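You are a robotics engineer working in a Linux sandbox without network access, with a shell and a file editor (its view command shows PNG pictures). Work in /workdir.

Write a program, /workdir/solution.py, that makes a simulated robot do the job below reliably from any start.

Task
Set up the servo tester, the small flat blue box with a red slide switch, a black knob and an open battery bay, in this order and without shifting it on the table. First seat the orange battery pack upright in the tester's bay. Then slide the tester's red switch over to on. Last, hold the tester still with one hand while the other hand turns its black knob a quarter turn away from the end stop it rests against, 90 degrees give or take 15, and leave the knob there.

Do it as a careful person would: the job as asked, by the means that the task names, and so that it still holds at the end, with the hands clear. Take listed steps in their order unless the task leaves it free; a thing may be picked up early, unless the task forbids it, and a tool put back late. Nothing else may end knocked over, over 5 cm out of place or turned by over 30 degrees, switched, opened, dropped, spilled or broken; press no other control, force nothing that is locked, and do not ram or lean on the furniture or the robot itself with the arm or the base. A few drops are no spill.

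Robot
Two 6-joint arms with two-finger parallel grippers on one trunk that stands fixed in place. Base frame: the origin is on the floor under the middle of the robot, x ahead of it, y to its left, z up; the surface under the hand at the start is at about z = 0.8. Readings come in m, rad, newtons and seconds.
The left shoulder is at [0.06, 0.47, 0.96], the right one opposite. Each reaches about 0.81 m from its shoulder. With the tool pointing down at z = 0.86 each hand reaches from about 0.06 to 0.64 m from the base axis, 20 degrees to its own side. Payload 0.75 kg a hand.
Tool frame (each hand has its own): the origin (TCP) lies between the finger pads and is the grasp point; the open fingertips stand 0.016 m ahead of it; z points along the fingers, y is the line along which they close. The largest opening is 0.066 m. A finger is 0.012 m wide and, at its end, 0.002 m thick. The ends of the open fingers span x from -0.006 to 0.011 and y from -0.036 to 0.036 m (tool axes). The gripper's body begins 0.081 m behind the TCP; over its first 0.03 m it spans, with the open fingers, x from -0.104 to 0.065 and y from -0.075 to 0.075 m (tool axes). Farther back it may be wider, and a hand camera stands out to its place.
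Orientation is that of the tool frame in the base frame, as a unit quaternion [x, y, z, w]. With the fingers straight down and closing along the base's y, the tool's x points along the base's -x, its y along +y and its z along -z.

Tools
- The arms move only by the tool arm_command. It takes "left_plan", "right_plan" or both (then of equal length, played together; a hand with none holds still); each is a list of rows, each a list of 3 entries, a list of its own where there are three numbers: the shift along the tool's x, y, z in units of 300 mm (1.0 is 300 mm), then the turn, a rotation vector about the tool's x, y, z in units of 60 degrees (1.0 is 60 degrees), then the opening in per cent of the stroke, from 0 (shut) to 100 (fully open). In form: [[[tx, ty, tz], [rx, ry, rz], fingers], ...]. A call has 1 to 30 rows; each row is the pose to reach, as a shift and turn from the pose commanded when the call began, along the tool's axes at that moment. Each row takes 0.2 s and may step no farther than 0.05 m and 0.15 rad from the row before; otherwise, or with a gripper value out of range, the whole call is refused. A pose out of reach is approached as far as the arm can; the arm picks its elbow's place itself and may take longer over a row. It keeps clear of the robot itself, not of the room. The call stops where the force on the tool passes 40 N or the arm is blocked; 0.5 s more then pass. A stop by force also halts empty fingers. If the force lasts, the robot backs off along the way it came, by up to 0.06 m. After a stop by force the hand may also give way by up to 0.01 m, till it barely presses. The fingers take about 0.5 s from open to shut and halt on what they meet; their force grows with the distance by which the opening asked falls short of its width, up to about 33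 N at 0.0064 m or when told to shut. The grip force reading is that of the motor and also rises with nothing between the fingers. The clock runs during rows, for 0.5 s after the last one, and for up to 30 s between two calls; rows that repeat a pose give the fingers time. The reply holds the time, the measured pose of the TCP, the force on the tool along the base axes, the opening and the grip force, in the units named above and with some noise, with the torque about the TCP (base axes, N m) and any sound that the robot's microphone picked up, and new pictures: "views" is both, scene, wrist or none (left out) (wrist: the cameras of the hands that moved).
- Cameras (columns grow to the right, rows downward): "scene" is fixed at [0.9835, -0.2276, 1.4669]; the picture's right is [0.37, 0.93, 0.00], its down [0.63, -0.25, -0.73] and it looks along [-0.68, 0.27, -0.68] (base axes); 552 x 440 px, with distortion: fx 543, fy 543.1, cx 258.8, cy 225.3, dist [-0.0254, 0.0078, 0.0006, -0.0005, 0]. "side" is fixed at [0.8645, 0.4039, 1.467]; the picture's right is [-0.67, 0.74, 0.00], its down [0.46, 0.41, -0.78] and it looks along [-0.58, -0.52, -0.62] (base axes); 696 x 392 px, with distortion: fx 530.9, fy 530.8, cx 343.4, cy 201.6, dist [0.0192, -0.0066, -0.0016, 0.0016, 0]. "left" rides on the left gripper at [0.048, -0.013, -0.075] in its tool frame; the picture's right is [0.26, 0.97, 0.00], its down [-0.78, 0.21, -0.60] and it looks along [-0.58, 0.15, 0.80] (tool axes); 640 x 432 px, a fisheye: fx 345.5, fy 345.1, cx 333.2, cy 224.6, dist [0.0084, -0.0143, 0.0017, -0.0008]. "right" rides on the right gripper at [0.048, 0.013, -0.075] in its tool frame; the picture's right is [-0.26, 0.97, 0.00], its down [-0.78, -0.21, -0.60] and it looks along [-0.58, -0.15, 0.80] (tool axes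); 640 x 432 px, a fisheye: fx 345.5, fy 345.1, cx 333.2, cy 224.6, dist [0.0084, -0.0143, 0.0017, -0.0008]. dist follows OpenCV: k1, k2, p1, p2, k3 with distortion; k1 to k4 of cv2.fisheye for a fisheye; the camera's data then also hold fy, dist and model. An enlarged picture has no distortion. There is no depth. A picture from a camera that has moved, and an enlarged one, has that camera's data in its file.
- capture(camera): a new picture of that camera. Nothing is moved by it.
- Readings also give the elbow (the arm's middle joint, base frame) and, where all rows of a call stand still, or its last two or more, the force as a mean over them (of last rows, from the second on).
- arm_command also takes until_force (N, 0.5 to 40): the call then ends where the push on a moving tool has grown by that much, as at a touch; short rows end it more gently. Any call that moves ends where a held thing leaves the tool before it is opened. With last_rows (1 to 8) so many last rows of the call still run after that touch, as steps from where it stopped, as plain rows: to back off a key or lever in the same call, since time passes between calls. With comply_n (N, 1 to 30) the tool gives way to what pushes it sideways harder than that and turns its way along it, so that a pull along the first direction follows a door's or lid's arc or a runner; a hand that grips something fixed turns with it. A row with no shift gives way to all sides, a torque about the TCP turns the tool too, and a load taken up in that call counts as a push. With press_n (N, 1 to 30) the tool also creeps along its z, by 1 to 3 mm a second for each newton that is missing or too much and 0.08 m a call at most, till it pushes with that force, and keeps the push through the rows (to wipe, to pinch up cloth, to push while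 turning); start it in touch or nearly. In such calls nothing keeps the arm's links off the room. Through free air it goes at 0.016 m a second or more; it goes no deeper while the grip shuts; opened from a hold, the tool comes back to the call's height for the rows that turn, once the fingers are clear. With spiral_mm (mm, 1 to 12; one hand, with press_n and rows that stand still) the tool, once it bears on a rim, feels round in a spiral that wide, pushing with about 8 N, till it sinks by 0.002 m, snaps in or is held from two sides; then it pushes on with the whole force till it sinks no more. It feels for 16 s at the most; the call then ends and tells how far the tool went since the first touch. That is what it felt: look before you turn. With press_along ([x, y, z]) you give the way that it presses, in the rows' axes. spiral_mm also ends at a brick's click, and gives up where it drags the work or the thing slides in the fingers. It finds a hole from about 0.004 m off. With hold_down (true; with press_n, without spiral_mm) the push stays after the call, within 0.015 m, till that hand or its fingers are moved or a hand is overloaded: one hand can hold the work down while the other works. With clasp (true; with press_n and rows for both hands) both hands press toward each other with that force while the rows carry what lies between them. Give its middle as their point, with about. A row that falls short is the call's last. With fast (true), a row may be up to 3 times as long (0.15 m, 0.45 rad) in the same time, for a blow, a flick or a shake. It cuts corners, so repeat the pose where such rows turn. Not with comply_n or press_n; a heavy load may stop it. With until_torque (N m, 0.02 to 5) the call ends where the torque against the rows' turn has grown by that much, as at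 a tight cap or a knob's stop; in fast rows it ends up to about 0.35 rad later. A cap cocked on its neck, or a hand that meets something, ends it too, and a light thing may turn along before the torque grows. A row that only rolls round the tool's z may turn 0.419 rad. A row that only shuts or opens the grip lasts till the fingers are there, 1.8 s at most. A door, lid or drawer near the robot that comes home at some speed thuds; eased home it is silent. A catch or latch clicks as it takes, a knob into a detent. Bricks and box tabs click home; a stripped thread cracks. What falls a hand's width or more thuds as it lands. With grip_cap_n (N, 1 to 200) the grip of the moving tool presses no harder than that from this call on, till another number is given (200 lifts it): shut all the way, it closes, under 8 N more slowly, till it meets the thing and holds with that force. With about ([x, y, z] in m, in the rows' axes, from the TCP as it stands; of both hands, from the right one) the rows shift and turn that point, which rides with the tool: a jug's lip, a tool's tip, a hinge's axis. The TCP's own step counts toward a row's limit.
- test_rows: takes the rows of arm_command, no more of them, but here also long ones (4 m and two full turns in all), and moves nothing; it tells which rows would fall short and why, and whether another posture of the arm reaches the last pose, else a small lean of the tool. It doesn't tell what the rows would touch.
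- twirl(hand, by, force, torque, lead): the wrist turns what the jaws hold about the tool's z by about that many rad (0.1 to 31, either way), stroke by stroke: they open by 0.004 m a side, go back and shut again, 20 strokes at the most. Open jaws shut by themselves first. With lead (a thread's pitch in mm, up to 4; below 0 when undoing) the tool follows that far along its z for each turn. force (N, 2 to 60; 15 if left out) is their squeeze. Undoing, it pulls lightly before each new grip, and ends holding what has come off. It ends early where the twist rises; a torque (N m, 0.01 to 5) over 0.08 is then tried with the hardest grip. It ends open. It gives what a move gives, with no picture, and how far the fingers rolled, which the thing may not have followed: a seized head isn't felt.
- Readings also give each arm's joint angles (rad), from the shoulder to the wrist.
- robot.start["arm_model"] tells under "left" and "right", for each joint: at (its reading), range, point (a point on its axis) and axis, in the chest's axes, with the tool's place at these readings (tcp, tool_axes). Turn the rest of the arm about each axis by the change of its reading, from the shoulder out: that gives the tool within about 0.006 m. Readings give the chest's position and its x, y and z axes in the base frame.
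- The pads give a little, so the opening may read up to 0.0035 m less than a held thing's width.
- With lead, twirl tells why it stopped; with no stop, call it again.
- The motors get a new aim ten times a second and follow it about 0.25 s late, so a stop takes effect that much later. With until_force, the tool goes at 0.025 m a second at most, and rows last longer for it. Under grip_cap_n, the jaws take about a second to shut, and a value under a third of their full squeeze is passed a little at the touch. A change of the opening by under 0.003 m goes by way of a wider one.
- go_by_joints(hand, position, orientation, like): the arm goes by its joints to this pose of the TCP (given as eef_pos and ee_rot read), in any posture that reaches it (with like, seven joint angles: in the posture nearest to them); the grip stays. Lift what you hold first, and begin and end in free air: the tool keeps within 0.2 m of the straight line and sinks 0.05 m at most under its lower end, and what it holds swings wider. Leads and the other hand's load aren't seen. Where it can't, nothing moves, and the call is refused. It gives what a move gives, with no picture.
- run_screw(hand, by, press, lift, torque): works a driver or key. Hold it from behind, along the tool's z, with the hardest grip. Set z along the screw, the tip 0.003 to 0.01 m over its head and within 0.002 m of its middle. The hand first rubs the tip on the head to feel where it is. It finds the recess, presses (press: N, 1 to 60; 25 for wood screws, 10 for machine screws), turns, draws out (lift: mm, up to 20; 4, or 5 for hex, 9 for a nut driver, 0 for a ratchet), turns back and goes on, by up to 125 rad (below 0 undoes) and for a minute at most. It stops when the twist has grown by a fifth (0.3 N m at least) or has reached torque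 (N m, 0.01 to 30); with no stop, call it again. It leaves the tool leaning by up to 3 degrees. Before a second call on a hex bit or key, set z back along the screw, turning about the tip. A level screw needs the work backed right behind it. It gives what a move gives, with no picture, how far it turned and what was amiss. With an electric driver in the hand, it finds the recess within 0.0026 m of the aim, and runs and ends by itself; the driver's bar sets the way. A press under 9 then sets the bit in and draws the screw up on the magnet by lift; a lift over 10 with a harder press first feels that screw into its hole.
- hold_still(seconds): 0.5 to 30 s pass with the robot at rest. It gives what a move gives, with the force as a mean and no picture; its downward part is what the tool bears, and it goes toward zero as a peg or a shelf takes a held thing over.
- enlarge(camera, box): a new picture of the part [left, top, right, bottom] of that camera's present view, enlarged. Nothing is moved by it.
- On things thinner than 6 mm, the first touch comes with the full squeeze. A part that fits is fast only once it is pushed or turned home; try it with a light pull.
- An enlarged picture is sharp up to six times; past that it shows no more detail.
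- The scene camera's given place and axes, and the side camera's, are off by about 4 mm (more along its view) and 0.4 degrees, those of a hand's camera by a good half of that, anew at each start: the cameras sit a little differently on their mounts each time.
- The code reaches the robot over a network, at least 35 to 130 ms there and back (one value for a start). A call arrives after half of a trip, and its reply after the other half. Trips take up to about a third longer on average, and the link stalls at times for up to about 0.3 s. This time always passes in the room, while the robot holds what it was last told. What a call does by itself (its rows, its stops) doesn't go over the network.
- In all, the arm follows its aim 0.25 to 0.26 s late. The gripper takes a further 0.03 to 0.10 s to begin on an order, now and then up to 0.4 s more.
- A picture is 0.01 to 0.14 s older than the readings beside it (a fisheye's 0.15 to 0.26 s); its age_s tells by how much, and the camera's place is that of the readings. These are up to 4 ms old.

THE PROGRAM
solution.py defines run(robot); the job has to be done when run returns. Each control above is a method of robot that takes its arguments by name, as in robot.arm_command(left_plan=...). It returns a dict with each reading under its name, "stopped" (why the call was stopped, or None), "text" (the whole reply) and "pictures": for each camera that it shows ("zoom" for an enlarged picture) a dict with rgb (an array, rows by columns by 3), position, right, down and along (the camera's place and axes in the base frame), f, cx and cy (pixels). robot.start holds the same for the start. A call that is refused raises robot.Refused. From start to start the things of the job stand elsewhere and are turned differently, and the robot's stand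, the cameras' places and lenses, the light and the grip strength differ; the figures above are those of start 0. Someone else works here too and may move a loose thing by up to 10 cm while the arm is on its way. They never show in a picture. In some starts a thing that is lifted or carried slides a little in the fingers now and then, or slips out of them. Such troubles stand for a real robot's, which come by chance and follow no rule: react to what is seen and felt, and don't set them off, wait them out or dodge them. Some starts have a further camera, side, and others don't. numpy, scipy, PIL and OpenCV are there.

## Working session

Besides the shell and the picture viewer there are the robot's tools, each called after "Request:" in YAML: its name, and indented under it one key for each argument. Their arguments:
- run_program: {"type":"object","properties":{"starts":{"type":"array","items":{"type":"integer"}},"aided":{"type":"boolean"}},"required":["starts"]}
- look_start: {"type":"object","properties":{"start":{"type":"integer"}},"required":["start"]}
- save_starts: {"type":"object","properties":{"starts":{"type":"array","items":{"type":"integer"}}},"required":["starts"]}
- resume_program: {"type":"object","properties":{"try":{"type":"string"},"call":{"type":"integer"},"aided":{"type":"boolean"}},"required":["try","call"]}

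Start 0 reads:
clock: 0.0
left_eef_pos: [0.2736, 0.0968, 1.0993]
left_ee_rot: [0.0, 1.0, 0.006, -0.003]
left_ft_force: [-0.7, -0.2, -0.1]
left_moment: [-0.02, 0.0, 0.03]
left_opening: 0.0659
left_grasp_force: 0.2
left_joint angles: [1.051, 0.281, 0.0, 1.063, 0.0, 1.812, 1.051]
left_elbow: [0.1303, 0.3473, 1.232]
right_eef_pos: [0.3143, -0.1627, 1.052]
right_ee_rot: [-0.001, 1.0, -0.005, -0.004]
right_ft_force: [-0.7, 0.1, 0.3]
right_moment: [0.01, -0.06, -0.04]
right_opening: 0.0659
right_grasp_force: 0.0
right_joint angles: [0.88, 0.143, 0.0, 1.417, 0.0, 1.595, 0.876]
right_elbow: [0.1245, -0.3909, 1.2481]
chest position: [0.0001, -0.0, 0.9599]
chest axes: [[1.0, 0.0, 0.0], [0.0, 1.0, 0.0], [0.0, 0.0, 1.0]]
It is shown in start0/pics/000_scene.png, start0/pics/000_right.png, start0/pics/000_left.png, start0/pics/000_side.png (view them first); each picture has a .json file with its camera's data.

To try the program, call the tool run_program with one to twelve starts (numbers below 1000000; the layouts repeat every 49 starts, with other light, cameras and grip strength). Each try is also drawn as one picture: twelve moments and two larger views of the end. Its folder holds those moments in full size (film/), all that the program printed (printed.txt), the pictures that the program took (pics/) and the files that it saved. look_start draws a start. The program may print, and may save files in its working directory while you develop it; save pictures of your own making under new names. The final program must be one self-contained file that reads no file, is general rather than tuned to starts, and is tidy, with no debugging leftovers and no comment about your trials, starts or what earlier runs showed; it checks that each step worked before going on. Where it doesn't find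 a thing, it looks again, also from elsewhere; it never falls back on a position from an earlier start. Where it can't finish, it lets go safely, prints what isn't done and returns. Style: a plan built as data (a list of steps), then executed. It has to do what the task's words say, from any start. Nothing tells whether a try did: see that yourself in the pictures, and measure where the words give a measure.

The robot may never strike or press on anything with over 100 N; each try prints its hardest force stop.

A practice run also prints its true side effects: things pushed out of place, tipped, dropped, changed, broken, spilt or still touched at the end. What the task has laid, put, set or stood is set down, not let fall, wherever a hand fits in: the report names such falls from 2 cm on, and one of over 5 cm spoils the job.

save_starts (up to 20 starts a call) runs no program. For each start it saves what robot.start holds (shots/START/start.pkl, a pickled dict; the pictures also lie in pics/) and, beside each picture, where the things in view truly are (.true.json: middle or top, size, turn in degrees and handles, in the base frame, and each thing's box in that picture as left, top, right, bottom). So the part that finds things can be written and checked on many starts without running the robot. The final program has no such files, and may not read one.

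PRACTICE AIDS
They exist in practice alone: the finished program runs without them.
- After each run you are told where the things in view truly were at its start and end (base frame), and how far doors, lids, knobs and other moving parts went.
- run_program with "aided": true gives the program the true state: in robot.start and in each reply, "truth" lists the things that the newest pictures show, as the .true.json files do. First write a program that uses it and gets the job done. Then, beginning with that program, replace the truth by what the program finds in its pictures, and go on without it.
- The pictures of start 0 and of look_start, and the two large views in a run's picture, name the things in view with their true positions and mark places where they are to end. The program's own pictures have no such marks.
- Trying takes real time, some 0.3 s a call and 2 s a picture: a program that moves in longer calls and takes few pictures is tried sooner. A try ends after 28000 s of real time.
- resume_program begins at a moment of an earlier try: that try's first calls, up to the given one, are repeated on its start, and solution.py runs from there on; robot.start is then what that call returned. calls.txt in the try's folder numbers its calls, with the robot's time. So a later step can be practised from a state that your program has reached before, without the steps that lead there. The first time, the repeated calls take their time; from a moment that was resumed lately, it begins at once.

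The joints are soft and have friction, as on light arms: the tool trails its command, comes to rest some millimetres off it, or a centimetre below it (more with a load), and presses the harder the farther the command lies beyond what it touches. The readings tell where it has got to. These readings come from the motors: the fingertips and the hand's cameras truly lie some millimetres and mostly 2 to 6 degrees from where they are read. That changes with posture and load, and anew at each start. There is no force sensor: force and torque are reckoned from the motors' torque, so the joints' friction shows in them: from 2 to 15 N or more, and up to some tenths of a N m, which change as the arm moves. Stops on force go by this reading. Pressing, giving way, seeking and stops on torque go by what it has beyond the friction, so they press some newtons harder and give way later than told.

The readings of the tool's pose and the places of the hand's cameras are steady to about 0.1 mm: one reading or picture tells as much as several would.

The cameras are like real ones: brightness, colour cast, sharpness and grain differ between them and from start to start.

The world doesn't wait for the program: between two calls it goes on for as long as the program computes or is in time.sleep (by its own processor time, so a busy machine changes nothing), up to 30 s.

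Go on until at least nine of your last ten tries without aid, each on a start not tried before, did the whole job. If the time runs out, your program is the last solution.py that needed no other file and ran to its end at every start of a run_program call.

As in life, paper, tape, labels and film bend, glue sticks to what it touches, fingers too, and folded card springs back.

```bash
cd /workdir; ls -laR . | head -60; cat start0/pics/*.json; nproc; free -g; python3 -c "import cv2, numpy, scipy; print(cv2.__version__, numpy.__version__, scipy.__version__)"
```

```text
.:
total 16
drwxr-xr-x  4 agent agent 4096 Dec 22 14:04 .
drwxr-xr-x 22 root  root  4096 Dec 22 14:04 ..
drwxr-xr-x  2 agent agent 4096 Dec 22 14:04 pics
drwxr-xr-x  3 agent agent 4096 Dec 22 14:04 start0

./pics:
total 8
drwxr-xr-x 2 agent agent 4096 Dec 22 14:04 .
drwxr-xr-x 4 agent agent 4096 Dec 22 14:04 ..

./start0:
total 12
drwxr-xr-x 3 agent agent 4096 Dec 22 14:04 .
drwxr-xr-x 4 agent agent 4096 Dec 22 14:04 ..
drwxr-xr-x 2 agent agent 4096 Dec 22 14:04 pics

./start0/pics:
total 1344
drwxr-xr-x 2 agent agent   4096 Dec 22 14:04 .
drwxr-xr-x 3 agent agent   4096 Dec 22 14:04 ..
-rw-r--r-- 1 agent agent    271 Jan  1  1970 000_left.json
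-rw-r--r-- 1 agent agent 344777 Jan  1  1970 000_left.png
-rw-r--r-- 1 agent agent    278 Jan  1  1970 000_right.json
-rw-r--r-- 1 agent agent 340262 Jan  1  1970 000_right.png
-rw-r--r-- 1 agent agent    276 Jan  1  1970 000_scene.json
-rw-r--r-- 1 agent agent 316641 Jan  1  1970 000_scene.png
-rw-r--r-- 1 agent agent    275 Jan  1  1970 000_side.json
-rw-r--r-- 1 agent agent 338521 Jan  1  1970 000_side.png
{"position": [0.2263, 0.0832, 1.1738], "right": [-0.2556, 0.9667, 0.0139], "down": [0.7787, 0.1975, 0.5955], "along": [0.573, 0.163, -0.8033], "f": 345.5, "cx": 333.2, "cy": 224.6, "fy": 345.1, "dist": [0.0084, -0.0143, 0.0017, -0.0008], "model": "fisheye", "age_s": 0.2}{"position": [0.2678, -0.1485, 1.1278], "right": [0.2542, 0.9671, -0.0111], "down": [0.7801, -0.1983, 0.5933], "along": [0.5716, -0.1595, -0.8049], "f": 345.5, "cx": 333.2, "cy": 224.6, "fy": 345.1, "dist": [0.0084, -0.0143, 0.0017, -0.0008], "model": "fisheye", "age_s": 0.245}{"position": [0.9835, -0.2276, 1.4669], "right": [0.3713, 0.9285, 0.0], "down": [0.634, -0.2535, -0.7306], "along": [-0.6783, 0.2712, -0.6829], "f": 543.0, "cx": 258.8, "cy": 225.3, "fy": 543.1, "dist": [-0.0254, 0.0078, 0.0006, -0.0005, 0], "model": "radial", "age_s": 0.044}{"position": [0.8645, 0.4039, 1.467], "right": [-0.6676, 0.7445, 0.0], "down": [0.462, 0.4143, -0.7841], "along": [-0.5838, -0.5235, -0.6206], "f": 530.9, "cx": 343.4, "cy": 201.6, "fy": 530.8, "dist": [0.0192, -0.0066, -0.0016, 0.0016, 0], "model": "radial", "age_s": 0.019}2
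               total        used        free      shared  buff/cache   available
Mem:               3           0           3           0           0           3
Swap:              0           0           0
4.12.0 2.3.5 1.16.1
```

View /workdir/start0/pics/000_scene.png

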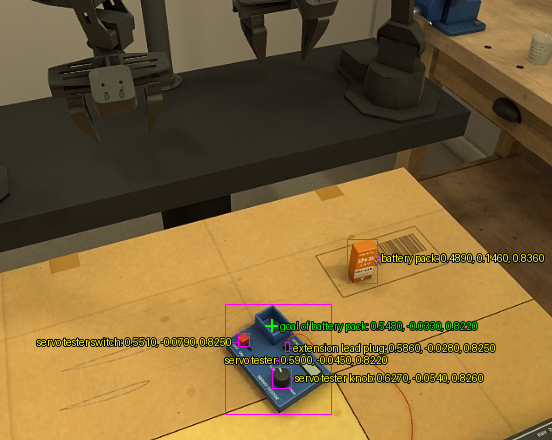

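View /workdir/start0/pics/000_right.png

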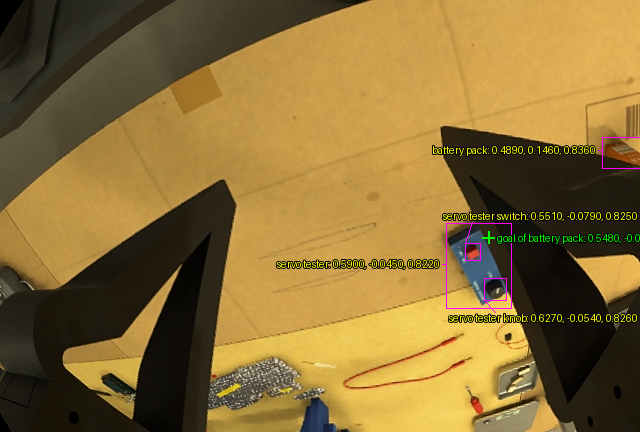

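View /workdir/start0/pics/000_left.png

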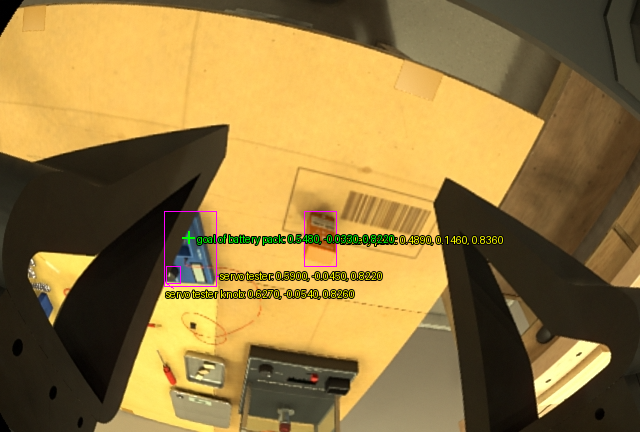

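View /workdir/start0/pics/000_side.png

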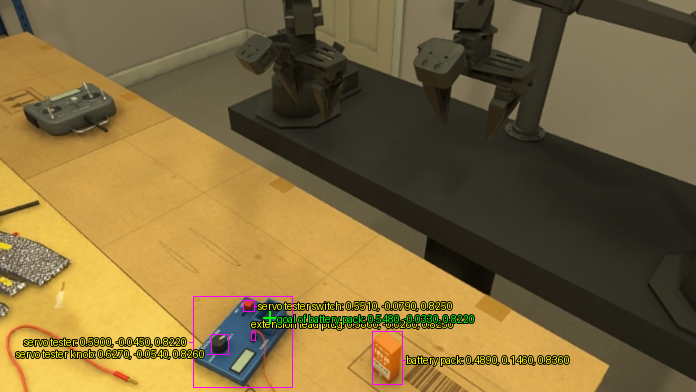

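Request:
save_starts:
  starts: [0,1,2,3,4,5,6,7,8,9,10,11,12,13,14,15,16,17,18,19]

```text
shots/0: start.pkl, pics/000_scene.true.json, pics/000_right.true.json, pics/000_left.true.json, pics/000_side.true.json
shots/1: start.pkl, pics/000_scene.true.json, pics/000_right.true.json, pics/000_left.true.json, pics/000_side.true.json
shots/2: start.pkl, pics/000_scene.true.json, pics/000_right.true.json, pics/000_left.true.json, pics/000_side.true.json
shots/3: start.pkl, pics/000_scene.true.json, pics/000_right.true.json, pics/000_left.true.json, pics/000_side.true.json
shots/4: start.pkl, pics/000_scene.true.json, pics/000_right.true.json, pics/000_left.true.json, pics/000_side.true.json
shots/5: start.pkl, pics/000_scene.true.json, pics/000_right.true.json, pics/000_left.true.json, pics/000_side.true.json
shots/6: start.pkl, pics/000_scene.true.json, pics/000_right.true.json, pics/000_left.true.json, pics/000_side.true.json
shots/7: start.pkl, pics/000_scene.true.json, pics/000_right.true.json, pics/000_left.true.json, pics/000_side.true.json
shots/8: start.pkl, pics/000_scene.true.json, pics/000_right.true.json, pics/000_left.true.json, pics/000_side.true.json
shots/9: start.pkl, pics/000_scene.true.json, pics/000_right.true.json, pics/000_left.true.json, pics/000_side.true.json
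shots/10: start.pkl, pics/000_scene.true.json, pics/000_right.true.json, pics/000_left.true.json, pics/000_side.true.json
shots/11: start.pkl, pics/000_scene.true.json, pics/000_right.true.json, pics/000_left.true.json, pics/000_side.true.json
shots/12: start.pkl, pics/000_scene.true.json, pics/000_right.true.json, pics/000_left.true.json, pics/000_side.true.json
shots/13: start.pkl, pics/000_scene.true.json, pics/000_right.true.json, pics/000_left.true.json, pics/000_side.true.json
shots/14: start.pkl, pics/000_scene.true.json, pics/000_right.true.json, pics/000_left.true.json, pics/000_side.true.json
shots/15: start.pkl, pics/000_scene.true.json, pics/000_right.true.json, pics/000_left.true.json, pics/000_side.true.json
shots/16: start.pkl, pics/000_scene.true.json, pics/000_right.true.json, pics/000_left.true.json, pics/000_side.true.json
shots/17: start.pkl, pics/000_scene.true.json, pics/000_right.true.json, pics/000_left.true.json, pics/000_side.true.json
shots/18: start.pkl, pics/000_scene.true.json, pics/000_right.true.json, pics/000_left.true.json, pics/000_side.true.json
shots/19: start.pkl, pics/000_scene.true.json, pics/000_right.true.json, pics/000_left.true.json, pics/000_side.true.json
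```

```bash
cd /workdir; ls -R shots/0; cat shots/0/pics/000_scene.true.json; echo; cat shots/0/pics/000_left.true.json; echo; python3 -c "
import pickle, numpy as np
d=pickle.load(open('shots/0/start.pkl','rb'))
def show(x,ind=0):
    for k,v in x.items():
        if isinstance(v,dict):
            print(' '*ind+k+':'); show(v,ind+2)
        elif isinstance(v,np.ndarray) and v.size>20: print(' '*ind+k, v.shape, v.dtype)
        else: print(' '*ind+str(k), repr(v))
show(d)
"
```

```text
shots/0:
pics
start.pkl

shots/0/pics:
000_left.json
000_left.png
000_left.true.json
000_right.json
000_right.png
000_right.true.json
000_scene.json
000_scene.png
000_scene.true.json
000_side.json
000_side.png
000_side.true.json
{"time_s": 0.0, "things": [{"name": "battery pack", "centre": [0.489, 0.146, 0.836], "size": [0.034, 0.022, 0.072], "yaw": -95.0, "tilt": 0, "foot_top_z": [0.8, 0.872], "box": [347, 239, 377, 283]}, {"name": "servo tester bay", "top": [0.548, -0.033, 0.822], "size": [0.038, 0.026], "yaw": 14.0}, {"name": "servo tester switch", "centre": [0.551, -0.079, 0.825], "handles": [[0.551, -0.079, 0.826]], "moves": "slides", "axis": [0.97, 0.24, 0.0], "now": 0.0, "shut_open": [0.0, 0.012], "box": [238, 333, 249, 346]}, {"name": "servo tester", "centre": [0.59, -0.045, 0.822], "size": [0.13, 0.09, 0.044], "yaw": 14.0, "tilt": 0, "foot_top_z": [0.8, 0.844], "box": [225, 304, 331, 414]}, {"name": "servo tester knob", "centre": [0.627, -0.054, 0.826], "handles": [[0.627, -0.054, 0.829]], "moves": "turns", "axis": [0.0, 0.0, -1.0], "pivot": [0.627, -0.054, 0.818], "now": -70.0, "shut_open": [-70.0, 70.0], "box": [272, 367, 291, 388]}, {"name": "extension lead plug", "centre": [0.586, -0.028, 0.825], "size": [0.007, 0.002, 0.014], "yaw": 14.0, "tilt": 0, "foot_top_z": [0.818, 0.832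], "box": [285, 342, 289, 351]}]}
{"time_s": 0.0, "things": [{"name": "battery pack", "centre": [0.489, 0.146, 0.836], "size": [0.034, 0.022, 0.072], "yaw": -95.0, "tilt": 0, "foot_top_z": [0.8, 0.872], "box": [304, 211, 336, 266]}, {"name": "servo tester bay", "top": [0.548, -0.033, 0.822], "size": [0.038, 0.026], "yaw": 14.0}, {"name": "servo tester switch", "centre": [0.551, -0.079, 0.825], "handles": [[0.551, -0.079, 0.826]], "moves": "slides", "axis": [0.97, 0.24, 0.0], "now": 0.0, "shut_open": [0.0, 0.012]}, {"name": "servo tester", "centre": [0.59, -0.045, 0.822], "size": [0.13, 0.09, 0.044], "yaw": 14.0, "tilt": 0, "foot_top_z": [0.8, 0.844], "box": [164, 211, 216, 286]}, {"name": "servo tester knob", "centre": [0.627, -0.054, 0.826], "handles": [[0.627, -0.054, 0.829]], "moves": "turns", "axis": [0.0, 0.0, -1.0], "pivot": [0.627, -0.054, 0.818], "now": -70.0, "shut_open": [-70.0, 70.0], "box": [166, 266, 180, 283]}, {"name": "extension lead plug", "centre": [0.586, -0.028, 0.825], "size": [0.007, 0.002, 0.014], "yaw": 14.0, "tilt": 0, "foot_top_z": [0.818, 0.832]}]}
stopped None
text 'clock: 0.0\nleft_eef_pos: [0.2736, 0.0968, 1.0993]\nleft_ee_rot: [0.0, 1.0, 0.006, -0.003]\nleft_ft_force: [-0.7, -0.2, -0.1]\nleft_moment: [-0.02, 0.0, 0.03]\nleft_opening: 0.0659\nleft_grasp_force: 0.2\nleft_joint angles: [1.051, 0.281, 0.0, 1.063, 0.0, 1.812, 1.051]\nleft_elbow: [0.1303, 0.3473, 1.232]\nright_eef_pos: [0.3143, -0.1627, 1.052]\nright_ee_rot: [-0.001, 1.0, -0.005, -0.004]\nright_ft_force: [-0.7, 0.1, 0.3]\nright_moment: [0.01, -0.06, -0.04]\nright_opening: 0.0659\nright_grasp_force: 0.0\nright_joint angles: [0.88, 0.143, 0.0, 1.417, 0.0, 1.595, 0.876]\nright_elbow: [0.1245, -0.3909, 1.2481]\nchest position: [0.0001, -0.0, 0.9599]\nchest axes: [[1.0, 0.0, 0.0], [0.0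, 1.0, 0.0], [0.0, 0.0, 1.0]]'
clock 0.0
left_eef_pos [0.2736, 0.0968, 1.0993]
left_ee_rot [0.0, 1.0, 0.006, -0.003]
left_ft_force [-0.7, -0.2, -0.1]
left_moment [-0.02, 0.0, 0.03]
left_opening 0.0659
left_grasp_force 0.2
left_joint angles [1.051, 0.281, 0.0, 1.063, 0.0, 1.812, 1.051]
left_elbow [0.1303, 0.3473, 1.232]
right_eef_pos [0.3143, -0.1627, 1.052]
right_ee_rot [-0.001, 1.0, -0.005, -0.004]
right_ft_force [-0.7, 0.1, 0.3]
right_moment [0.01, -0.06, -0.04]
right_opening 0.0659
right_grasp_force 0.0
right_joint angles [0.88, 0.143, 0.0, 1.417, 0.0, 1.595, 0.876]
right_elbow [0.1245, -0.3909, 1.2481]
chest position [0.0001, -0.0, 0.9599]
chest axes [[1.0, 0.0, 0.0], [0.0, 1.0, 0.0], [0.0, 0.0, 1.0]]
pictures:
  scene:
    position array([ 0.9835, -0.2276,  1.4669])
    right array([0.3713, 0.9285, 0.    ])
    down array([ 0.634 , -0.2535, -0.7306])
    along array([-0.6783,  0.2712, -0.6829])
    f 543.0
    cx 258.8
    cy 225.3
    fy 543.1
    dist array([-0.0254,  0.0078,  0.0006, -0.0005,  0.    ])
    model 'radial'
    age_s 0.044
    rgb (440, 552, 3) uint8
  right:
    position array([ 0.2678, -0.1485,  1.1278])
    right array([ 0.2542,  0.9671, -0.0111])
    down array([ 0.7801, -0.1983,  0.5933])
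    along array([ 0.5716, -0.1595, -0.8049])
    f 345.5
    cx 333.2
    cy 224.6
    fy 345.1
    dist array([ 0.0084, -0.0143,  0.0017, -0.0008])
    model 'fisheye'
    age_s 0.245
    rgb (432, 640, 3) uint8
  left:
    position array([0.2263, 0.0832, 1.1738])
    right array([-0.2556,  0.9667,  0.0139])
    down array([0.7787, 0.1975, 0.5955])
    along array([ 0.573 ,  0.163 , -0.8033])
    f 345.5
    cx 333.2
    cy 224.6
    fy 345.1
    dist array([ 0.0084, -0.0143,  0.0017, -0.0008])
    model 'fisheye'
    age_s 0.2
    rgb (432, 640, 3) uint8
  side:
    position array([0.8645, 0.4039, 1.467 ])
    right array([-0.6676,  0.7445,  0.    ])
    down array([ 0.462 ,  0.4143, -0.7841])
    along array([-0.5838, -0.5235, -0.6206])
    f 530.9
    cx 343.4
    cy 201.6
    fy 530.8
    dist array([ 0.0192, -0.0066, -0.0016,  0.0016,  0.    ])
    model 'radial'
    age_s 0.019
    rgb (392, 696, 3) uint8
arm_model:
  left:
    at [1.05139, 0.28135, 0.0, 1.06238, -0.00035, 1.81218, 1.05051]
    range [[-3.05433, 3.05433], [-1.81514, 1.22173], [0.0, 0.0], [0.03491, 3.10669], [-3.05433, 3.05433], [-1.8326, 2.19911], [-3.05433, 3.05433]]
    point [[0.06, 0.47, -0.0481], [0.06, 0.47, 0.0], [0.06, 0.47, 0.0], [0.1297, 0.348, 0.2717], [0.2265, 0.1789, 0.3167], [0.2748, 0.0943, 0.3392], [0.2741, 0.0956, 0.2345]]
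    axis [[0.0, 0.0, -1.0], [0.8681, 0.4964, 0.0], [0.0, 0.0, 0.0], [0.8681, 0.4964, 0.0], [-0.4837, 0.8458, -0.2252], [0.8681, 0.4965, 0.0003], [0.0068, -0.0124, 0.9999]]
    slides [False, False, False, False, False, False, False]
    tcp [0.2736, 0.0968, 0.1395]
    tool_axes [[-1.0, -0.0001, 0.006], [0.0, 0.9999, 0.0124], [-0.006, 0.0124, -0.9999]]
  right:
    at [0.87965, 0.14277, 0.0, 1.41703, 0.00017, 1.59506, 0.87668]
    range [[-3.05433, 3.05433], [-1.81514, 1.22173], [0.0, 0.0], [0.03491, 3.10669], [-3.05433, 3.05433], [-1.8326, 2.19911], [-3.05433, 3.05433]]
    point [[0.06, -0.47, -0.048], [0.06, -0.47, 0.0], [0.06, -0.47, 0.0], [0.1248, -0.3917, 0.2885], [0.2522, -0.2376, 0.2907], [0.316, -0.1605, 0.2918], [0.3151, -0.1616, 0.187]]
    axis [[0.0, 0.0, 1.0], [-0.7706, 0.6374, 0.0], [0.0, 0.0, 0.0], [-0.7706, 0.6374, 0.0], [0.6373, 0.7705, 0.011], [-0.7706, 0.6374, 0.0002], [-0.0086, -0.0102, -0.9999]]
    slides [False, False, False, False, False, False, False]
    tcp [0.3143, -0.1626, 0.092]
    tool_axes [[-1.0, -0.0022, 0.0079], [-0.0022, 0.9999, -0.0102], [-0.0078, -0.0102, -0.9999]]
```

Request:
save_starts:
  starts: [20,21,22,23,24,25,26,27,28,29,30,31,32,33,34,35,36,37,38,39]

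```text
shots/20: start.pkl, pics/000_scene.true.json, pics/000_right.true.json, pics/000_left.true.json, pics/000_side.true.json
shots/21: start.pkl, pics/000_scene.true.json, pics/000_right.true.json, pics/000_left.true.json, pics/000_side.true.json
shots/22: start.pkl, pics/000_scene.true.json, pics/000_right.true.json, pics/000_left.true.json, pics/000_side.true.json
shots/23: start.pkl, pics/000_scene.true.json, pics/000_right.true.json, pics/000_left.true.json, pics/000_side.true.json
shots/24: start.pkl, pics/000_scene.true.json, pics/000_right.true.json, pics/000_left.true.json, pics/000_side.true.json
shots/25: start.pkl, pics/000_scene.true.json, pics/000_right.true.json, pics/000_left.true.json, pics/000_side.true.json
shots/26: start.pkl, pics/000_scene.true.json, pics/000_right.true.json, pics/000_left.true.json, pics/000_side.true.json
shots/27: start.pkl, pics/000_scene.true.json, pics/000_right.true.json, pics/000_left.true.json, pics/000_side.true.json
shots/28: start.pkl, pics/000_scene.true.json, pics/000_right.true.json, pics/000_left.true.json, pics/000_side.true.json
shots/29: start.pkl, pics/000_scene.true.json, pics/000_right.true.json, pics/000_left.true.json, pics/000_side.true.json
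shots/30: start.pkl, pics/000_scene.true.json, pics/000_right.true.json, pics/000_left.true.json, pics/000_side.true.json
shots/31: start.pkl, pics/000_scene.true.json, pics/000_right.true.json, pics/000_left.true.json, pics/000_side.true.json
shots/32: start.pkl, pics/000_scene.true.json, pics/000_right.true.json, pics/000_left.true.json, pics/000_side.true.json
shots/33: start.pkl, pics/000_scene.true.json, pics/000_right.true.json, pics/000_left.true.json, pics/000_side.true.json
shots/34: start.pkl, pics/000_scene.true.json, pics/000_right.true.json, pics/000_left.true.json, pics/000_side.true.json
shots/35: start.pkl, pics/000_scene.true.json, pics/000_right.true.json, pics/000_left.true.json, pics/000_side.true.json
shots/36: start.pkl, pics/000_scene.true.json, pics/000_right.true.json, pics/000_left.true.json, pics/000_side.true.json
shots/37: start.pkl, pics/000_scene.true.json, pics/000_right.true.json, pics/000_left.true.json, pics/000_side.true.json
shots/38: start.pkl, pics/000_scene.true.json, pics/000_right.true.json, pics/000_left.true.json, pics/000_side.true.json
shots/39: start.pkl, pics/000_scene.true.json, pics/000_right.true.json, pics/000_left.true.json, pics/000_side.true.json
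```

```bash
cd /workdir; cat > summ.py <<'E'
import pickle, json, glob, numpy as np, os
for s in range(40):
    d=pickle.load(open(f'shots/{s}/start.pkl','rb'))
    T={}
    vis={}
    for c in d['pictures']:
        for t in json.load(open(f'shots/{s}/pics/000_{c}.true.json'))['things']:
            T[t['name']]=t
            if 'box' in t: vis.setdefault(t['name'],[]).append(c[:2])
    b=T.get('battery pack');t=T['servo tester'];bay=T['servo tester bay'];k=T['servo tester knob'];sw=T['servo tester switch'];pl=T.get('extension lead plug')
    a=np.radians(t['yaw']);R=np.array([[np.cos(a),np.sin(a)],[-np.sin(a),np.cos(a)]])
    loc=lambda p: np.round(R@(np.array(p[:2])-t['centre'][:2])*1000).astype(int).tolist()
    print(s,len(d['pictures']),'B',b['centre'],b['size'],b['yaw'],'T',t['centre'],t['size'],t['yaw'],'bay',loc(bay['top']),bay['size'],'sw',loc(sw['centre']),np.round(R@sw['axis'][:2],1),sw['shut_open'],'k',loc(k['centre']),k['now'],k['shut_open'],'pl',loc(pl['centre']) if pl else None, [n for n in T if 'tester' not in n and n not in('battery pack','extension lead plug')])
E
python3 summ.py
```

```text
0 4 B [0.489, 0.146, 0.836] [0.034, 0.022, 0.072] -95.0 T [0.59, -0.045, 0.822] [0.13, 0.09, 0.044] 14.0 bay [-38, 22] [0.038, 0.026] sw [-46, -24] [ 1. -0.] [0.0, 0.012] k [34, -18] -70.0 [-70.0, 70.0] pl [0, 17] []
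1 4 B [0.42, 0.229, 0.836] [0.034, 0.022, 0.072] 168.0 T [0.49, 0.0, 0.822] [0.13, 0.09, 0.044] 119.0 bay [-38, 22] [0.038, 0.026] sw [-46, -24] [ 1. -0.] [0.0, 0.012] k [34, -18] -70.0 [-70.0, 70.0] pl [0, 18] []
2 4 B [0.394, 0.136, 0.836] [0.034, 0.022, 0.072] 98.0 T [0.506, -0.139, 0.822] [0.13, 0.09, 0.044] 95.0 bay [-38, 21] [0.038, 0.026] sw [-46, -24] [1. 0.] [0.0, 0.012] k [34, -18] -70.0 [-70.0, 70.0] pl [0, 18] ['servo extension lead', 'banana plug']
3 4 B [0.514, 0.091, 0.836] [0.034, 0.022, 0.072] 69.0 T [0.459, -0.079, 0.822] [0.13, 0.09, 0.044] -127.0 bay [-38, 22] [0.038, 0.026] sw [-46, -24] [1. 0.] [0.0, 0.012] k [34, -18] -70.0 [-70.0, 70.0] pl [0, 18] []
4 4 B [0.529, 0.154, 0.836] [0.034, 0.022, 0.072] -133.0 T [0.452, -0.005, 0.822] [0.13, 0.09, 0.044] 99.0 bay [-38, 22] [0.038, 0.026] sw [-46, -24] [ 1. -0.] [0.0, 0.012] k [34, -18] -70.0 [-70.0, 70.0] pl [0, 18] ['servo extension lead']
5 4 B [0.481, 0.264, 0.836] [0.034, 0.022, 0.072] -61.0 T [0.467, 0.013, 0.822] [0.13, 0.09, 0.044] 8.0 bay [-38, 22] [0.038, 0.026] sw [-46, -25] [1. 0.] [0.0, 0.012] k [34, -18] -70.0 [-70.0, 70.0] pl None []
6 4 B [0.445, 0.236, 0.836] [0.034, 0.022, 0.072] 107.0 T [0.407, 0.027, 0.822] [0.13, 0.09, 0.044] -87.0 bay [-38, 22] [0.038, 0.026] sw [-46, -24] [ 1. -0.] [0.0, 0.012] k [34, -18] -70.0 [-70.0, 70.0] pl [0, 18] ['servo extension lead']
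7 4 B [0.459, 0.14, 0.836] [0.034, 0.022, 0.072] 125.0 T [0.472, -0.099, 0.822] [0.13, 0.09, 0.044] -102.0 bay [-38, 22] [0.038, 0.026] sw [-46, -24] [1. 0.] [0.0, 0.012] k [34, -17] -70.0 [-70.0, 70.0] pl [0, 18] ['banana plug']
8 4 B [0.507, 0.166, 0.836] [0.034, 0.022, 0.072] 151.0 T [0.377, -0.053, 0.822] [0.13, 0.09, 0.044] -68.0 bay [-38, 22] [0.038, 0.026] sw [-46, -25] [1. 0.] [0.0, 0.012] k [34, -18] -70.0 [-70.0, 70.0] pl [0, 18] ['servo extension lead']
9 4 B [0.346, 0.279, 0.836] [0.034, 0.022, 0.072] 162.0 T [0.483, -0.095, 0.822] [0.13, 0.09, 0.044] -75.0 bay [-37, 22] [0.038, 0.026] sw [-46, -24] [ 1. -0.] [0.0, 0.012] k [34, -19] -70.0 [-70.0, 70.0] pl None ['banana plug', 'servo extension lead']
10 4 B [0.422, 0.283, 0.836] [0.034, 0.022, 0.072] -141.0 T [0.554, -0.102, 0.822] [0.13, 0.09, 0.044] 7.0 bay [-38, 22] [0.038, 0.026] sw [-46, -24] [ 1. -0.] [0.0, 0.012] k [34, -18] -70.0 [-70.0, 70.0] pl [0, 18] []
11 4 B [0.516, 0.184, 0.836] [0.034, 0.022, 0.072] -98.0 T [0.566, -0.141, 0.822] [0.13, 0.09, 0.044] 160.0 bay [-38, 22] [0.038, 0.026] sw [-46, -23] [ 1. -0.] [0.0, 0.012] k [34, -18] -70.0 [-70.0, 70.0] pl [0, 18] []
12 4 B [0.391, 0.304, 0.836] [0.034, 0.022, 0.072] -125.0 T [0.404, 0.093, 0.822] [0.13, 0.09, 0.044] -167.0 bay [-38, 22] [0.038, 0.026] sw [-46, -24] [1. 0.] [0.0, 0.012] k [34, -18] -70.0 [-70.0, 70.0] pl [0, 18] ['servo extension lead']
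13 4 B [0.491, 0.204, 0.836] [0.034, 0.022, 0.072] 169.0 T [0.563, -0.159, 0.822] [0.13, 0.09, 0.044] 148.0 bay [-38, 22] [0.038, 0.026] sw [-46, -24] [1. 0.] [0.0, 0.012] k [34, -17] -70.0 [-70.0, 70.0] pl [0, 17] []
14 4 B [0.517, 0.262, 0.836] [0.034, 0.022, 0.072] 24.0 T [0.549, 0.033, 0.822] [0.13, 0.09, 0.044] -65.0 bay [-38, 22] [0.038, 0.026] sw [-46, -24] [ 1. -0.] [0.0, 0.012] k [34, -18] -70.0 [-70.0, 70.0] pl None []
15 4 B [0.339, 0.264, 0.836] [0.034, 0.022, 0.072] -92.0 T [0.526, -0.077, 0.822] [0.13, 0.09, 0.044] 138.0 bay [-39, 22] [0.038, 0.026] sw [-46, -24] [ 1. -0.] [0.0, 0.012] k [34, -18] -70.0 [-70.0, 70.0] pl None ['servo extension lead']
16 4 B [0.403, 0.155, 0.836] [0.034, 0.022, 0.072] -50.0 T [0.435, -0.093, 0.822] [0.13, 0.09, 0.044] -77.0 bay [-38, 22] [0.038, 0.026] sw [-46, -23] [ 1. -0.] [0.0, 0.012] k [34, -18] -70.0 [-70.0, 70.0] pl [0, 18] ['servo extension lead', 'banana plug']
17 4 B [0.344, 0.122, 0.836] [0.034, 0.022, 0.072] 100.0 T [0.535, -0.175, 0.822] [0.13, 0.09, 0.044] 0.0 bay [-38, 22] [0.038, 0.026] sw [-46, -24] [1. 0.] [0.0, 0.012] k [34, -18] -70.0 [-70.0, 70.0] pl None []
18 4 B [0.423, 0.004, 0.836] [0.034, 0.022, 0.072] 122.0 T [0.535, 0.017, 0.822] [0.13, 0.09, 0.044] -22.0 bay [-38, 22] [0.038, 0.026] sw [-46, -24] [1. 0.] [0.0, 0.012] k [34, -18] -70.0 [-70.0, 70.0] pl None []
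19 4 B [0.349, 0.08, 0.836] [0.034, 0.022, 0.072] -84.0 T [0.477, 0.02, 0.822] [0.13, 0.09, 0.044] 121.0 bay [-38, 22] [0.038, 0.026] sw [-46, -24] [1. 0.] [0.0, 0.012] k [34, -18] -70.0 [-70.0, 70.0] pl [0, 17] ['servo extension lead']
20 4 B [0.382, 0.054, 0.836] [0.034, 0.022, 0.072] 158.0 T [0.545, -0.154, 0.822] [0.13, 0.09, 0.044] -96.0 bay [-39, 22] [0.038, 0.026] sw [-46, -24] [1. 0.] [0.0, 0.012] k [34, -18] -70.0 [-70.0, 70.0] pl None []
21 4 B [0.362, 0.072, 0.836] [0.034, 0.022, 0.072] -50.0 T [0.545, 0.004, 0.822] [0.13, 0.09, 0.044] -63.0 bay [-38, 23] [0.038, 0.026] sw [-46, -24] [ 1. -0.] [0.0, 0.012] k [33, -18] -70.0 [-70.0, 70.0] pl [0, 18] []
22 4 B [0.577, 0.19, 0.836] [0.034, 0.022, 0.072] -16.0 T [0.485, 0.078, 0.822] [0.13, 0.09, 0.044] -34.0 bay [-38, 22] [0.038, 0.026] sw [-46, -24] [ 1. -0.] [0.0, 0.012] k [34, -18] -70.0 [-70.0, 70.0] pl None []
23 4 B [0.442, 0.251, 0.836] [0.034, 0.022, 0.072] -86.0 T [0.606, 0.059, 0.822] [0.13, 0.09, 0.044] -121.0 bay [-38, 22] [0.038, 0.026] sw [-46, -24] [ 1. -0.] [0.0, 0.012] k [34, -18] -70.0 [-70.0, 70.0] pl [0, 17] []
24 4 B [0.385, 0.126, 0.836] [0.034, 0.022, 0.072] 172.0 T [0.543, -0.053, 0.822] [0.13, 0.09, 0.044] -133.0 bay [-38, 22] [0.038, 0.026] sw [-46, -24] [ 1. -0.] [0.0, 0.012] k [33, -18] -70.0 [-70.0, 70.0] pl None []
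25 4 B [0.488, 0.135, 0.836] [0.034, 0.022, 0.072] 28.0 T [0.409, -0.117, 0.822] [0.13, 0.09, 0.044] -72.0 bay [-38, 22] [0.038, 0.026] sw [-46, -24] [1. 0.] [0.0, 0.012] k [34, -17] -70.0 [-70.0, 70.0] pl None ['servo extension lead', 'banana plug']
26 4 B [0.314, 0.1, 0.836] [0.034, 0.022, 0.072] -167.0 T [0.497, 0.047, 0.822] [0.13, 0.09, 0.044] 1.0 bay [-38, 22] [0.038, 0.026] sw [-46, -24] [1. 0.] [0.0, 0.012] k [34, -19] -70.0 [-70.0, 70.0] pl None []
27 4 B [0.58, 0.151, 0.836] [0.034, 0.022, 0.072] -48.0 T [0.456, -0.127, 0.822] [0.13, 0.09, 0.044] -139.0 bay [-38, 22] [0.038, 0.026] sw [-46, -24] [ 1. -0.] [0.0, 0.012] k [34, -19] -70.0 [-70.0, 70.0] pl None ['plywood former', 'resin cup', 'sanding block', 'measuring cup', 'paint brush', 'sponge', 'brush pot']
28 4 B [0.325, 0.14, 0.836] [0.034, 0.022, 0.072] 162.0 T [0.563, -0.138, 0.822] [0.13, 0.09, 0.044] 65.0 bay [-38, 22] [0.038, 0.026] sw [-46, -25] [1. 0.] [0.0, 0.012] k [34, -17] -70.0 [-70.0, 70.0] pl None ['servo extension lead']
29 4 B [0.309, 0.111, 0.836] [0.034, 0.022, 0.072] -13.0 T [0.519, -0.163, 0.822] [0.13, 0.09, 0.044] 178.0 bay [-38, 22] [0.038, 0.026] sw [-46, -24] [ 1. -0.] [0.0, 0.012] k [34, -18] -70.0 [-70.0, 70.0] pl [0, 18] []
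30 4 B [0.418, 0.209, 0.836] [0.034, 0.022, 0.072] 149.0 T [0.418, -0.082, 0.822] [0.13, 0.09, 0.044] -86.0 bay [-38, 22] [0.038, 0.026] sw [-46, -24] [1. 0.] [0.0, 0.012] k [34, -17] -70.0 [-70.0, 70.0] pl [0, 18] ['servo extension lead']
31 4 B [0.438, 0.192, 0.836] [0.034, 0.022, 0.072] -103.0 T [0.527, 0.089, 0.822] [0.13, 0.09, 0.044] -29.0 bay [-38, 23] [0.038, 0.026] sw [-46, -24] [ 1. -0.] [0.0, 0.012] k [34, -18] -70.0 [-70.0, 70.0] pl [0, 18] ['servo extension lead']
32 4 B [0.326, 0.141, 0.836] [0.034, 0.022, 0.072] -78.0 T [0.559, -0.01, 0.822] [0.13, 0.09, 0.044] 98.0 bay [-38, 22] [0.038, 0.026] sw [-46, -24] [1. 0.] [0.0, 0.012] k [34, -18] -70.0 [-70.0, 70.0] pl [0, 18] ['servo extension lead']
33 4 B [0.558, 0.159, 0.836] [0.034, 0.022, 0.072] 141.0 T [0.407, -0.025, 0.822] [0.13, 0.09, 0.044] -77.0 bay [-38, 22] [0.038, 0.026] sw [-46, -24] [1. 0.] [0.0, 0.012] k [34, -18] -70.0 [-70.0, 70.0] pl None ['plywood former', 'resin cup', 'sanding block', 'measuring cup', 'paint brush', 'sponge', 'mixing stick', 'brush pot']
34 4 B [0.542, 0.12, 0.836] [0.034, 0.022, 0.072] -162.0 T [0.439, 0.005, 0.822] [0.13, 0.09, 0.044] -3.0 bay [-38, 22] [0.038, 0.026] sw [-46, -24] [1. 0.] [0.0, 0.012] k [34, -18] -70.0 [-70.0, 70.0] pl [0, 18] []
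35 4 B [0.464, 0.214, 0.836] [0.034, 0.022, 0.072] -90.0 T [0.465, -0.132, 0.822] [0.13, 0.09, 0.044] 82.0 bay [-38, 22] [0.038, 0.026] sw [-46, -24] [ 1. -0.] [0.0, 0.012] k [34, -18] -70.0 [-70.0, 70.0] pl None ['servo extension lead', 'banana plug']
36 4 B [0.37, 0.096, 0.836] [0.034, 0.022, 0.072] -56.0 T [0.503, -0.09, 0.822] [0.13, 0.09, 0.044] -11.0 bay [-38, 22] [0.038, 0.026] sw [-46, -24] [1. 0.] [0.0, 0.012] k [34, -18] -70.0 [-70.0, 70.0] pl [0, 18] []
37 4 B [0.314, 0.077, 0.836] [0.034, 0.022, 0.072] 93.0 T [0.569, -0.028, 0.822] [0.13, 0.09, 0.044] -9.0 bay [-38, 22] [0.038, 0.026] sw [-46, -23] [ 1. -0.] [0.0, 0.012] k [34, -18] -70.0 [-70.0, 70.0] pl [0, 18] []
38 4 B [0.515, 0.183, 0.836] [0.034, 0.022, 0.072] -127.0 T [0.406, -0.145, 0.822] [0.13, 0.09, 0.044] -143.0 bay [-38, 22] [0.038, 0.026] sw [-46, -24] [ 1. -0.] [0.0, 0.012] k [34, -18] -70.0 [-70.0, 70.0] pl None ['plywood former', 'sanding block', 'resin cup', 'paint brush', 'sponge', 'brush pot', 'balsa block']
39 4 B [0.355, 0.116, 0.836] [0.034, 0.022, 0.072] -14.0 T [0.445, -0.195, 0.822] [0.13, 0.09, 0.044] -174.0 bay [-38, 22] [0.038, 0.026] sw [-46, -24] [1. 0.] [0.0, 0.012] k [34, -18] -70.0 [-70.0, 70.0] pl [0, 18] ['servo extension lead', 'banana plug', 'test lead', 'port aileron', 'padded tail sleeve']
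```

```bash
cd /workdir; cat > mont.py <<'E'
import pickle, numpy as np, cv2
for g in range(3):
    ims=[]
    for s in range(g*12,g*12+12):
        d=pickle.load(open(f'shots/{s}/start.pkl','rb'))
        im=d['pictures']['scene']['rgb'][:,:,::-1].copy()
        im=cv2.resize(im,(500,400))
        cv2.putText(im,str(s),(5,25),0,0.8,(0,255,255),2)
        ims.append(im)
    cv2.imwrite(f'/tmp/m{g}.png',np.vstack([np.hstack(ims[i*4:i*4+4]) for i in range(3)]))
for s in range(0,40,3):
    d=pickle.load(open(f'shots/{s}/start.pkl','rb'))
    print(s,d['chest position'],d['left_eef_pos'],d['right_eef_pos'],d['arm_model']['left']['point'][1],[(c,p['rgb'].shape,p['position'].round(2).tolist(),p['f']) for c,p in d['pictures'].items() if c in('scene','side')],d['pictures']['left']['f'],d['pictures']['left']['rgb'].shape)
E
python3 mont.py
```

```text
0 [0.0001, -0.0, 0.9599] [0.2736, 0.0968, 1.0993] [0.3143, -0.1627, 1.052] [0.06, 0.47, 0.0] [('scene', (440, 552, 3), [0.98, -0.23, 1.47], 543.0), ('side', (392, 696, 3), [0.86, 0.4, 1.47], 530.9)] 345.5 (432, 640, 3)
3 [0.0001, -0.0001, 0.9599] [0.2743, 0.0947, 1.077] [0.3288, -0.1314, 1.0526] [0.06, 0.47, 0.0] [('scene', (440, 552, 3), [0.94, -0.1, 1.44], 565.6), ('side', (392, 696, 3), [0.22, 0.57, 1.38], 530.9)] 345.5 (432, 640, 3)
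6 [0.0001, 0.0001, 0.96] [0.2997, 0.1888, 1.0972] [0.2874, -0.033, 1.0506] [0.06, 0.47, 0.0] [('scene', (440, 552, 3), [0.78, 0.24, 1.52], 559.5), ('side', (392, 696, 3), [0.75, -0.49, 1.78], 530.9)] 345.5 (432, 640, 3)
9 [-0.0004, 0.0001, 0.9599] [0.329, 0.1321, 1.0523] [0.3367, -0.1088, 1.0517] [0.06, 0.47, 0.0] [('scene', (440, 552, 3), [1.08, 0.43, 1.8], 610.9), ('side', (392, 696, 3), [0.58, -0.47, 1.56], 404.1)] 345.5 (432, 640, 3)
12 [-0.0002, -0.0, 0.9601] [0.3711, 0.3145, 1.0982] [0.2894, -0.0178, 1.0499] [0.06, 0.47, 0.0] [('scene', (440, 552, 3), [0.77, 0.5, 1.42], 609.4), ('side', (392, 696, 3), [-0.18, 0.44, 1.42], 530.9)] 345.5 (432, 640, 3)
15 [-0.0001, -0.0001, 0.9598] [0.3169, 0.1578, 1.0519] [0.3246, -0.1413, 1.0525] [0.06, 0.47, 0.0] [('scene', (440, 552, 3), [0.86, 0.93, 1.62], 610.9), ('side', (392, 696, 3), [0.64, -0.32, 1.68], 376.6)] 345.5 (432, 640, 3)
18 [-0.0001, 0.0002, 0.9602] [0.3306, 0.1277, 1.0522] [0.2616, -0.1252, 1.1014] [0.06, 0.47, 0.0] [('scene', (440, 552, 3), [0.89, -0.2, 1.5], 526.9), ('side', (392, 696, 3), [1.13, 0.3, 1.74], 530.9)] 345.5 (432, 640, 3)
21 [0.0002, -0.0, 0.9602] [0.3166, 0.1601, 1.0807] [0.2727, -0.0985, 1.0846] [0.06, 0.47, 0.0] [('scene', (440, 552, 3), [1.0, -0.08, 1.42], 521.9), ('side', (392, 696, 3), [0.9, 0.42, 1.91], 530.9)] 345.5 (432, 640, 3)
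24 [-0.0001, -0.0002, 0.9599] [0.2697, 0.1067, 1.1018] [0.3216, -0.1486, 1.0523] [0.06, 0.47, 0.0] [('scene', (440, 552, 3), [0.63, -0.45, 1.58], 546.4), ('side', (392, 696, 3), [0.86, 0.27, 1.54], 530.9)] 345.5 (432, 640, 3)
27 [0.0, 0.0, 0.9599] [0.343, 0.6991, 1.0404] [0.3105, -0.1706, 1.0738] [0.06, 0.47, 0.0] [('scene', (440, 552, 3), [0.99, 0.5, 1.71], 471.0), ('side', (392, 696, 3), [0.86, -0.2, 1.71], 442.6)] 345.5 (432, 640, 3)
30 [-0.0001, -0.0001, 0.9601] [0.2615, 0.126, 1.1134] [0.316, -0.1592, 1.0518] [0.06, 0.47, 0.0] [('scene', (440, 552, 3), [0.76, -0.36, 1.45], 524.6), ('side', (392, 696, 3), [0.84, 0.3, 1.45], 516.6)] 345.5 (432, 640, 3)
33 [0.0002, -0.0, 0.96] [0.3045, 0.7417, 1.0884] [0.2796, -0.0766, 1.0717] [0.06, 0.47, 0.0] [('scene', (440, 552, 3), [0.09, 0.86, 1.7], 446.3), ('side', (392, 696, 3), [0.95, 0.35, 1.7], 530.9)] 345.5 (432, 640, 3)
36 [0.0001, 0.0001, 0.9601] [0.2774, 0.0846, 1.0522] [0.2681, -0.1122, 1.0892] [0.06, 0.47, 0.0] [('scene', (440, 552, 3), [0.85, -0.41, 1.42], 514.3), ('side', (392, 696, 3), [0.91, 0.29, 1.42], 530.9)] 345.5 (432, 640, 3)
39 [-0.0001, 0.0001, 0.9601] [0.2789, 0.08, 1.0513] [0.4222, -0.2894, 1.0518] [0.06, 0.47, 0.0] [('scene', (440, 552, 3), [0.6, 0.44, 1.53], 559.0), ('side', (392, 696, 3), [-0.07, -0.35, 1.61], 530.9)] 345.5 (432, 640, 3)
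```

View /tmp/m0.png

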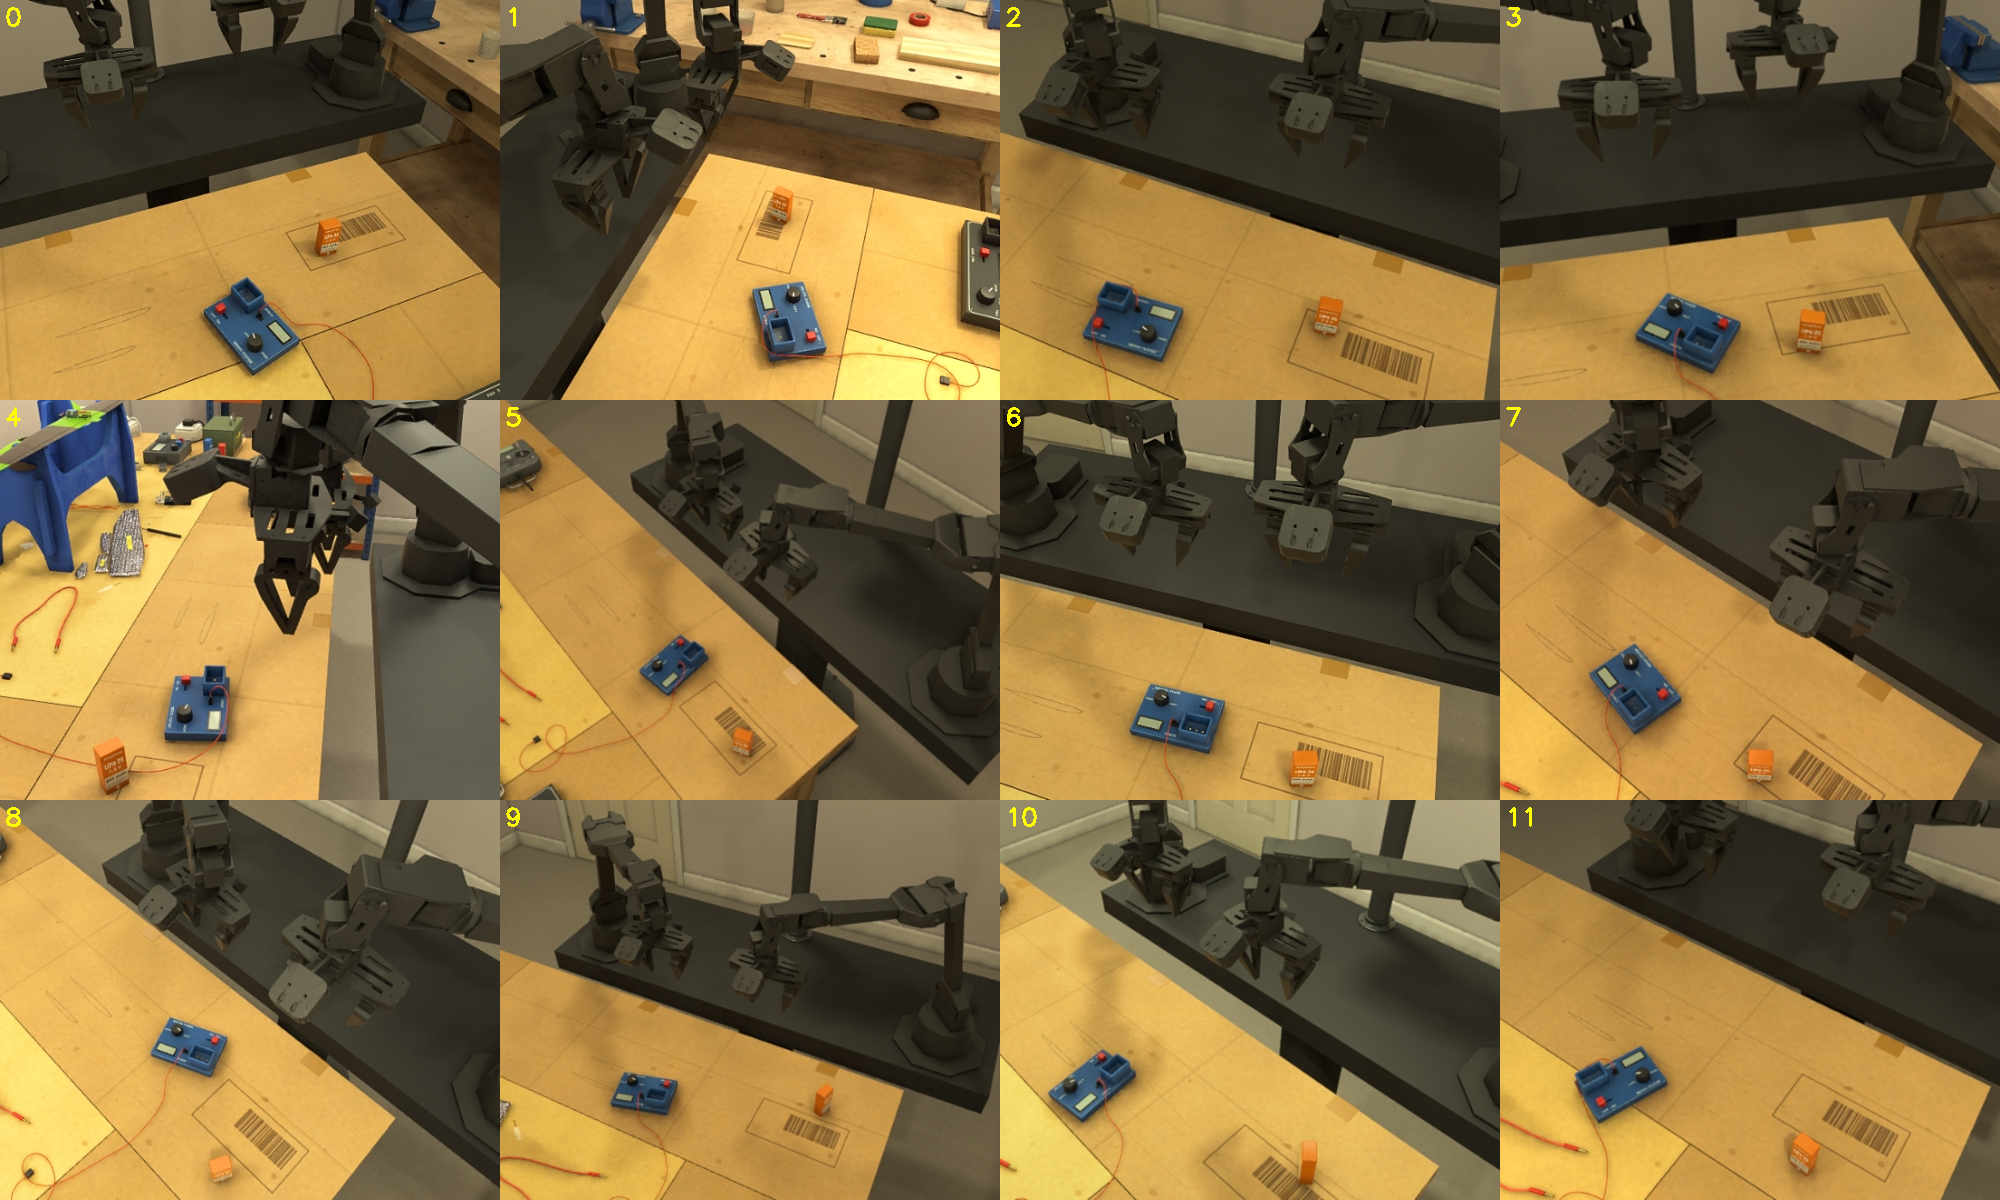

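```bash
cd /workdir; cat > solution.py <<'E'
import numpy as np
def run(robot):
    s=robot.start
    print(s.keys())
    print(s.get('truth'))
    import json
    T={t['name']:t for t in s['truth']} if isinstance(s.get('truth'),list) else None
    def proj(p,c):
        d=np.array(p)-c['position']; z=d@c['along']
        return c['cx']+c['f']*(d@c['right'])/z, c['cy']+c['f']*(d@c['down'])/z
    for cam in ('scene','side'):
        if cam not in s['pictures']: continue
        for n,h in (('servo tester',65),('battery pack',35)):
            u,v=proj(T[n]['centre'],s['pictures'][cam])
            try:
                r=robot.enlarge(camera=cam,box=[int(u-h),int(v-h),int(u+h),int(v+h)])
                print(r['text'])
                print({k:(v if k!='rgb' else v.shape) for k,v in r['pictures']['zoom'].items()})
            except robot.Refused as e: print('ref',e)
E
```

```text
(no output)
```

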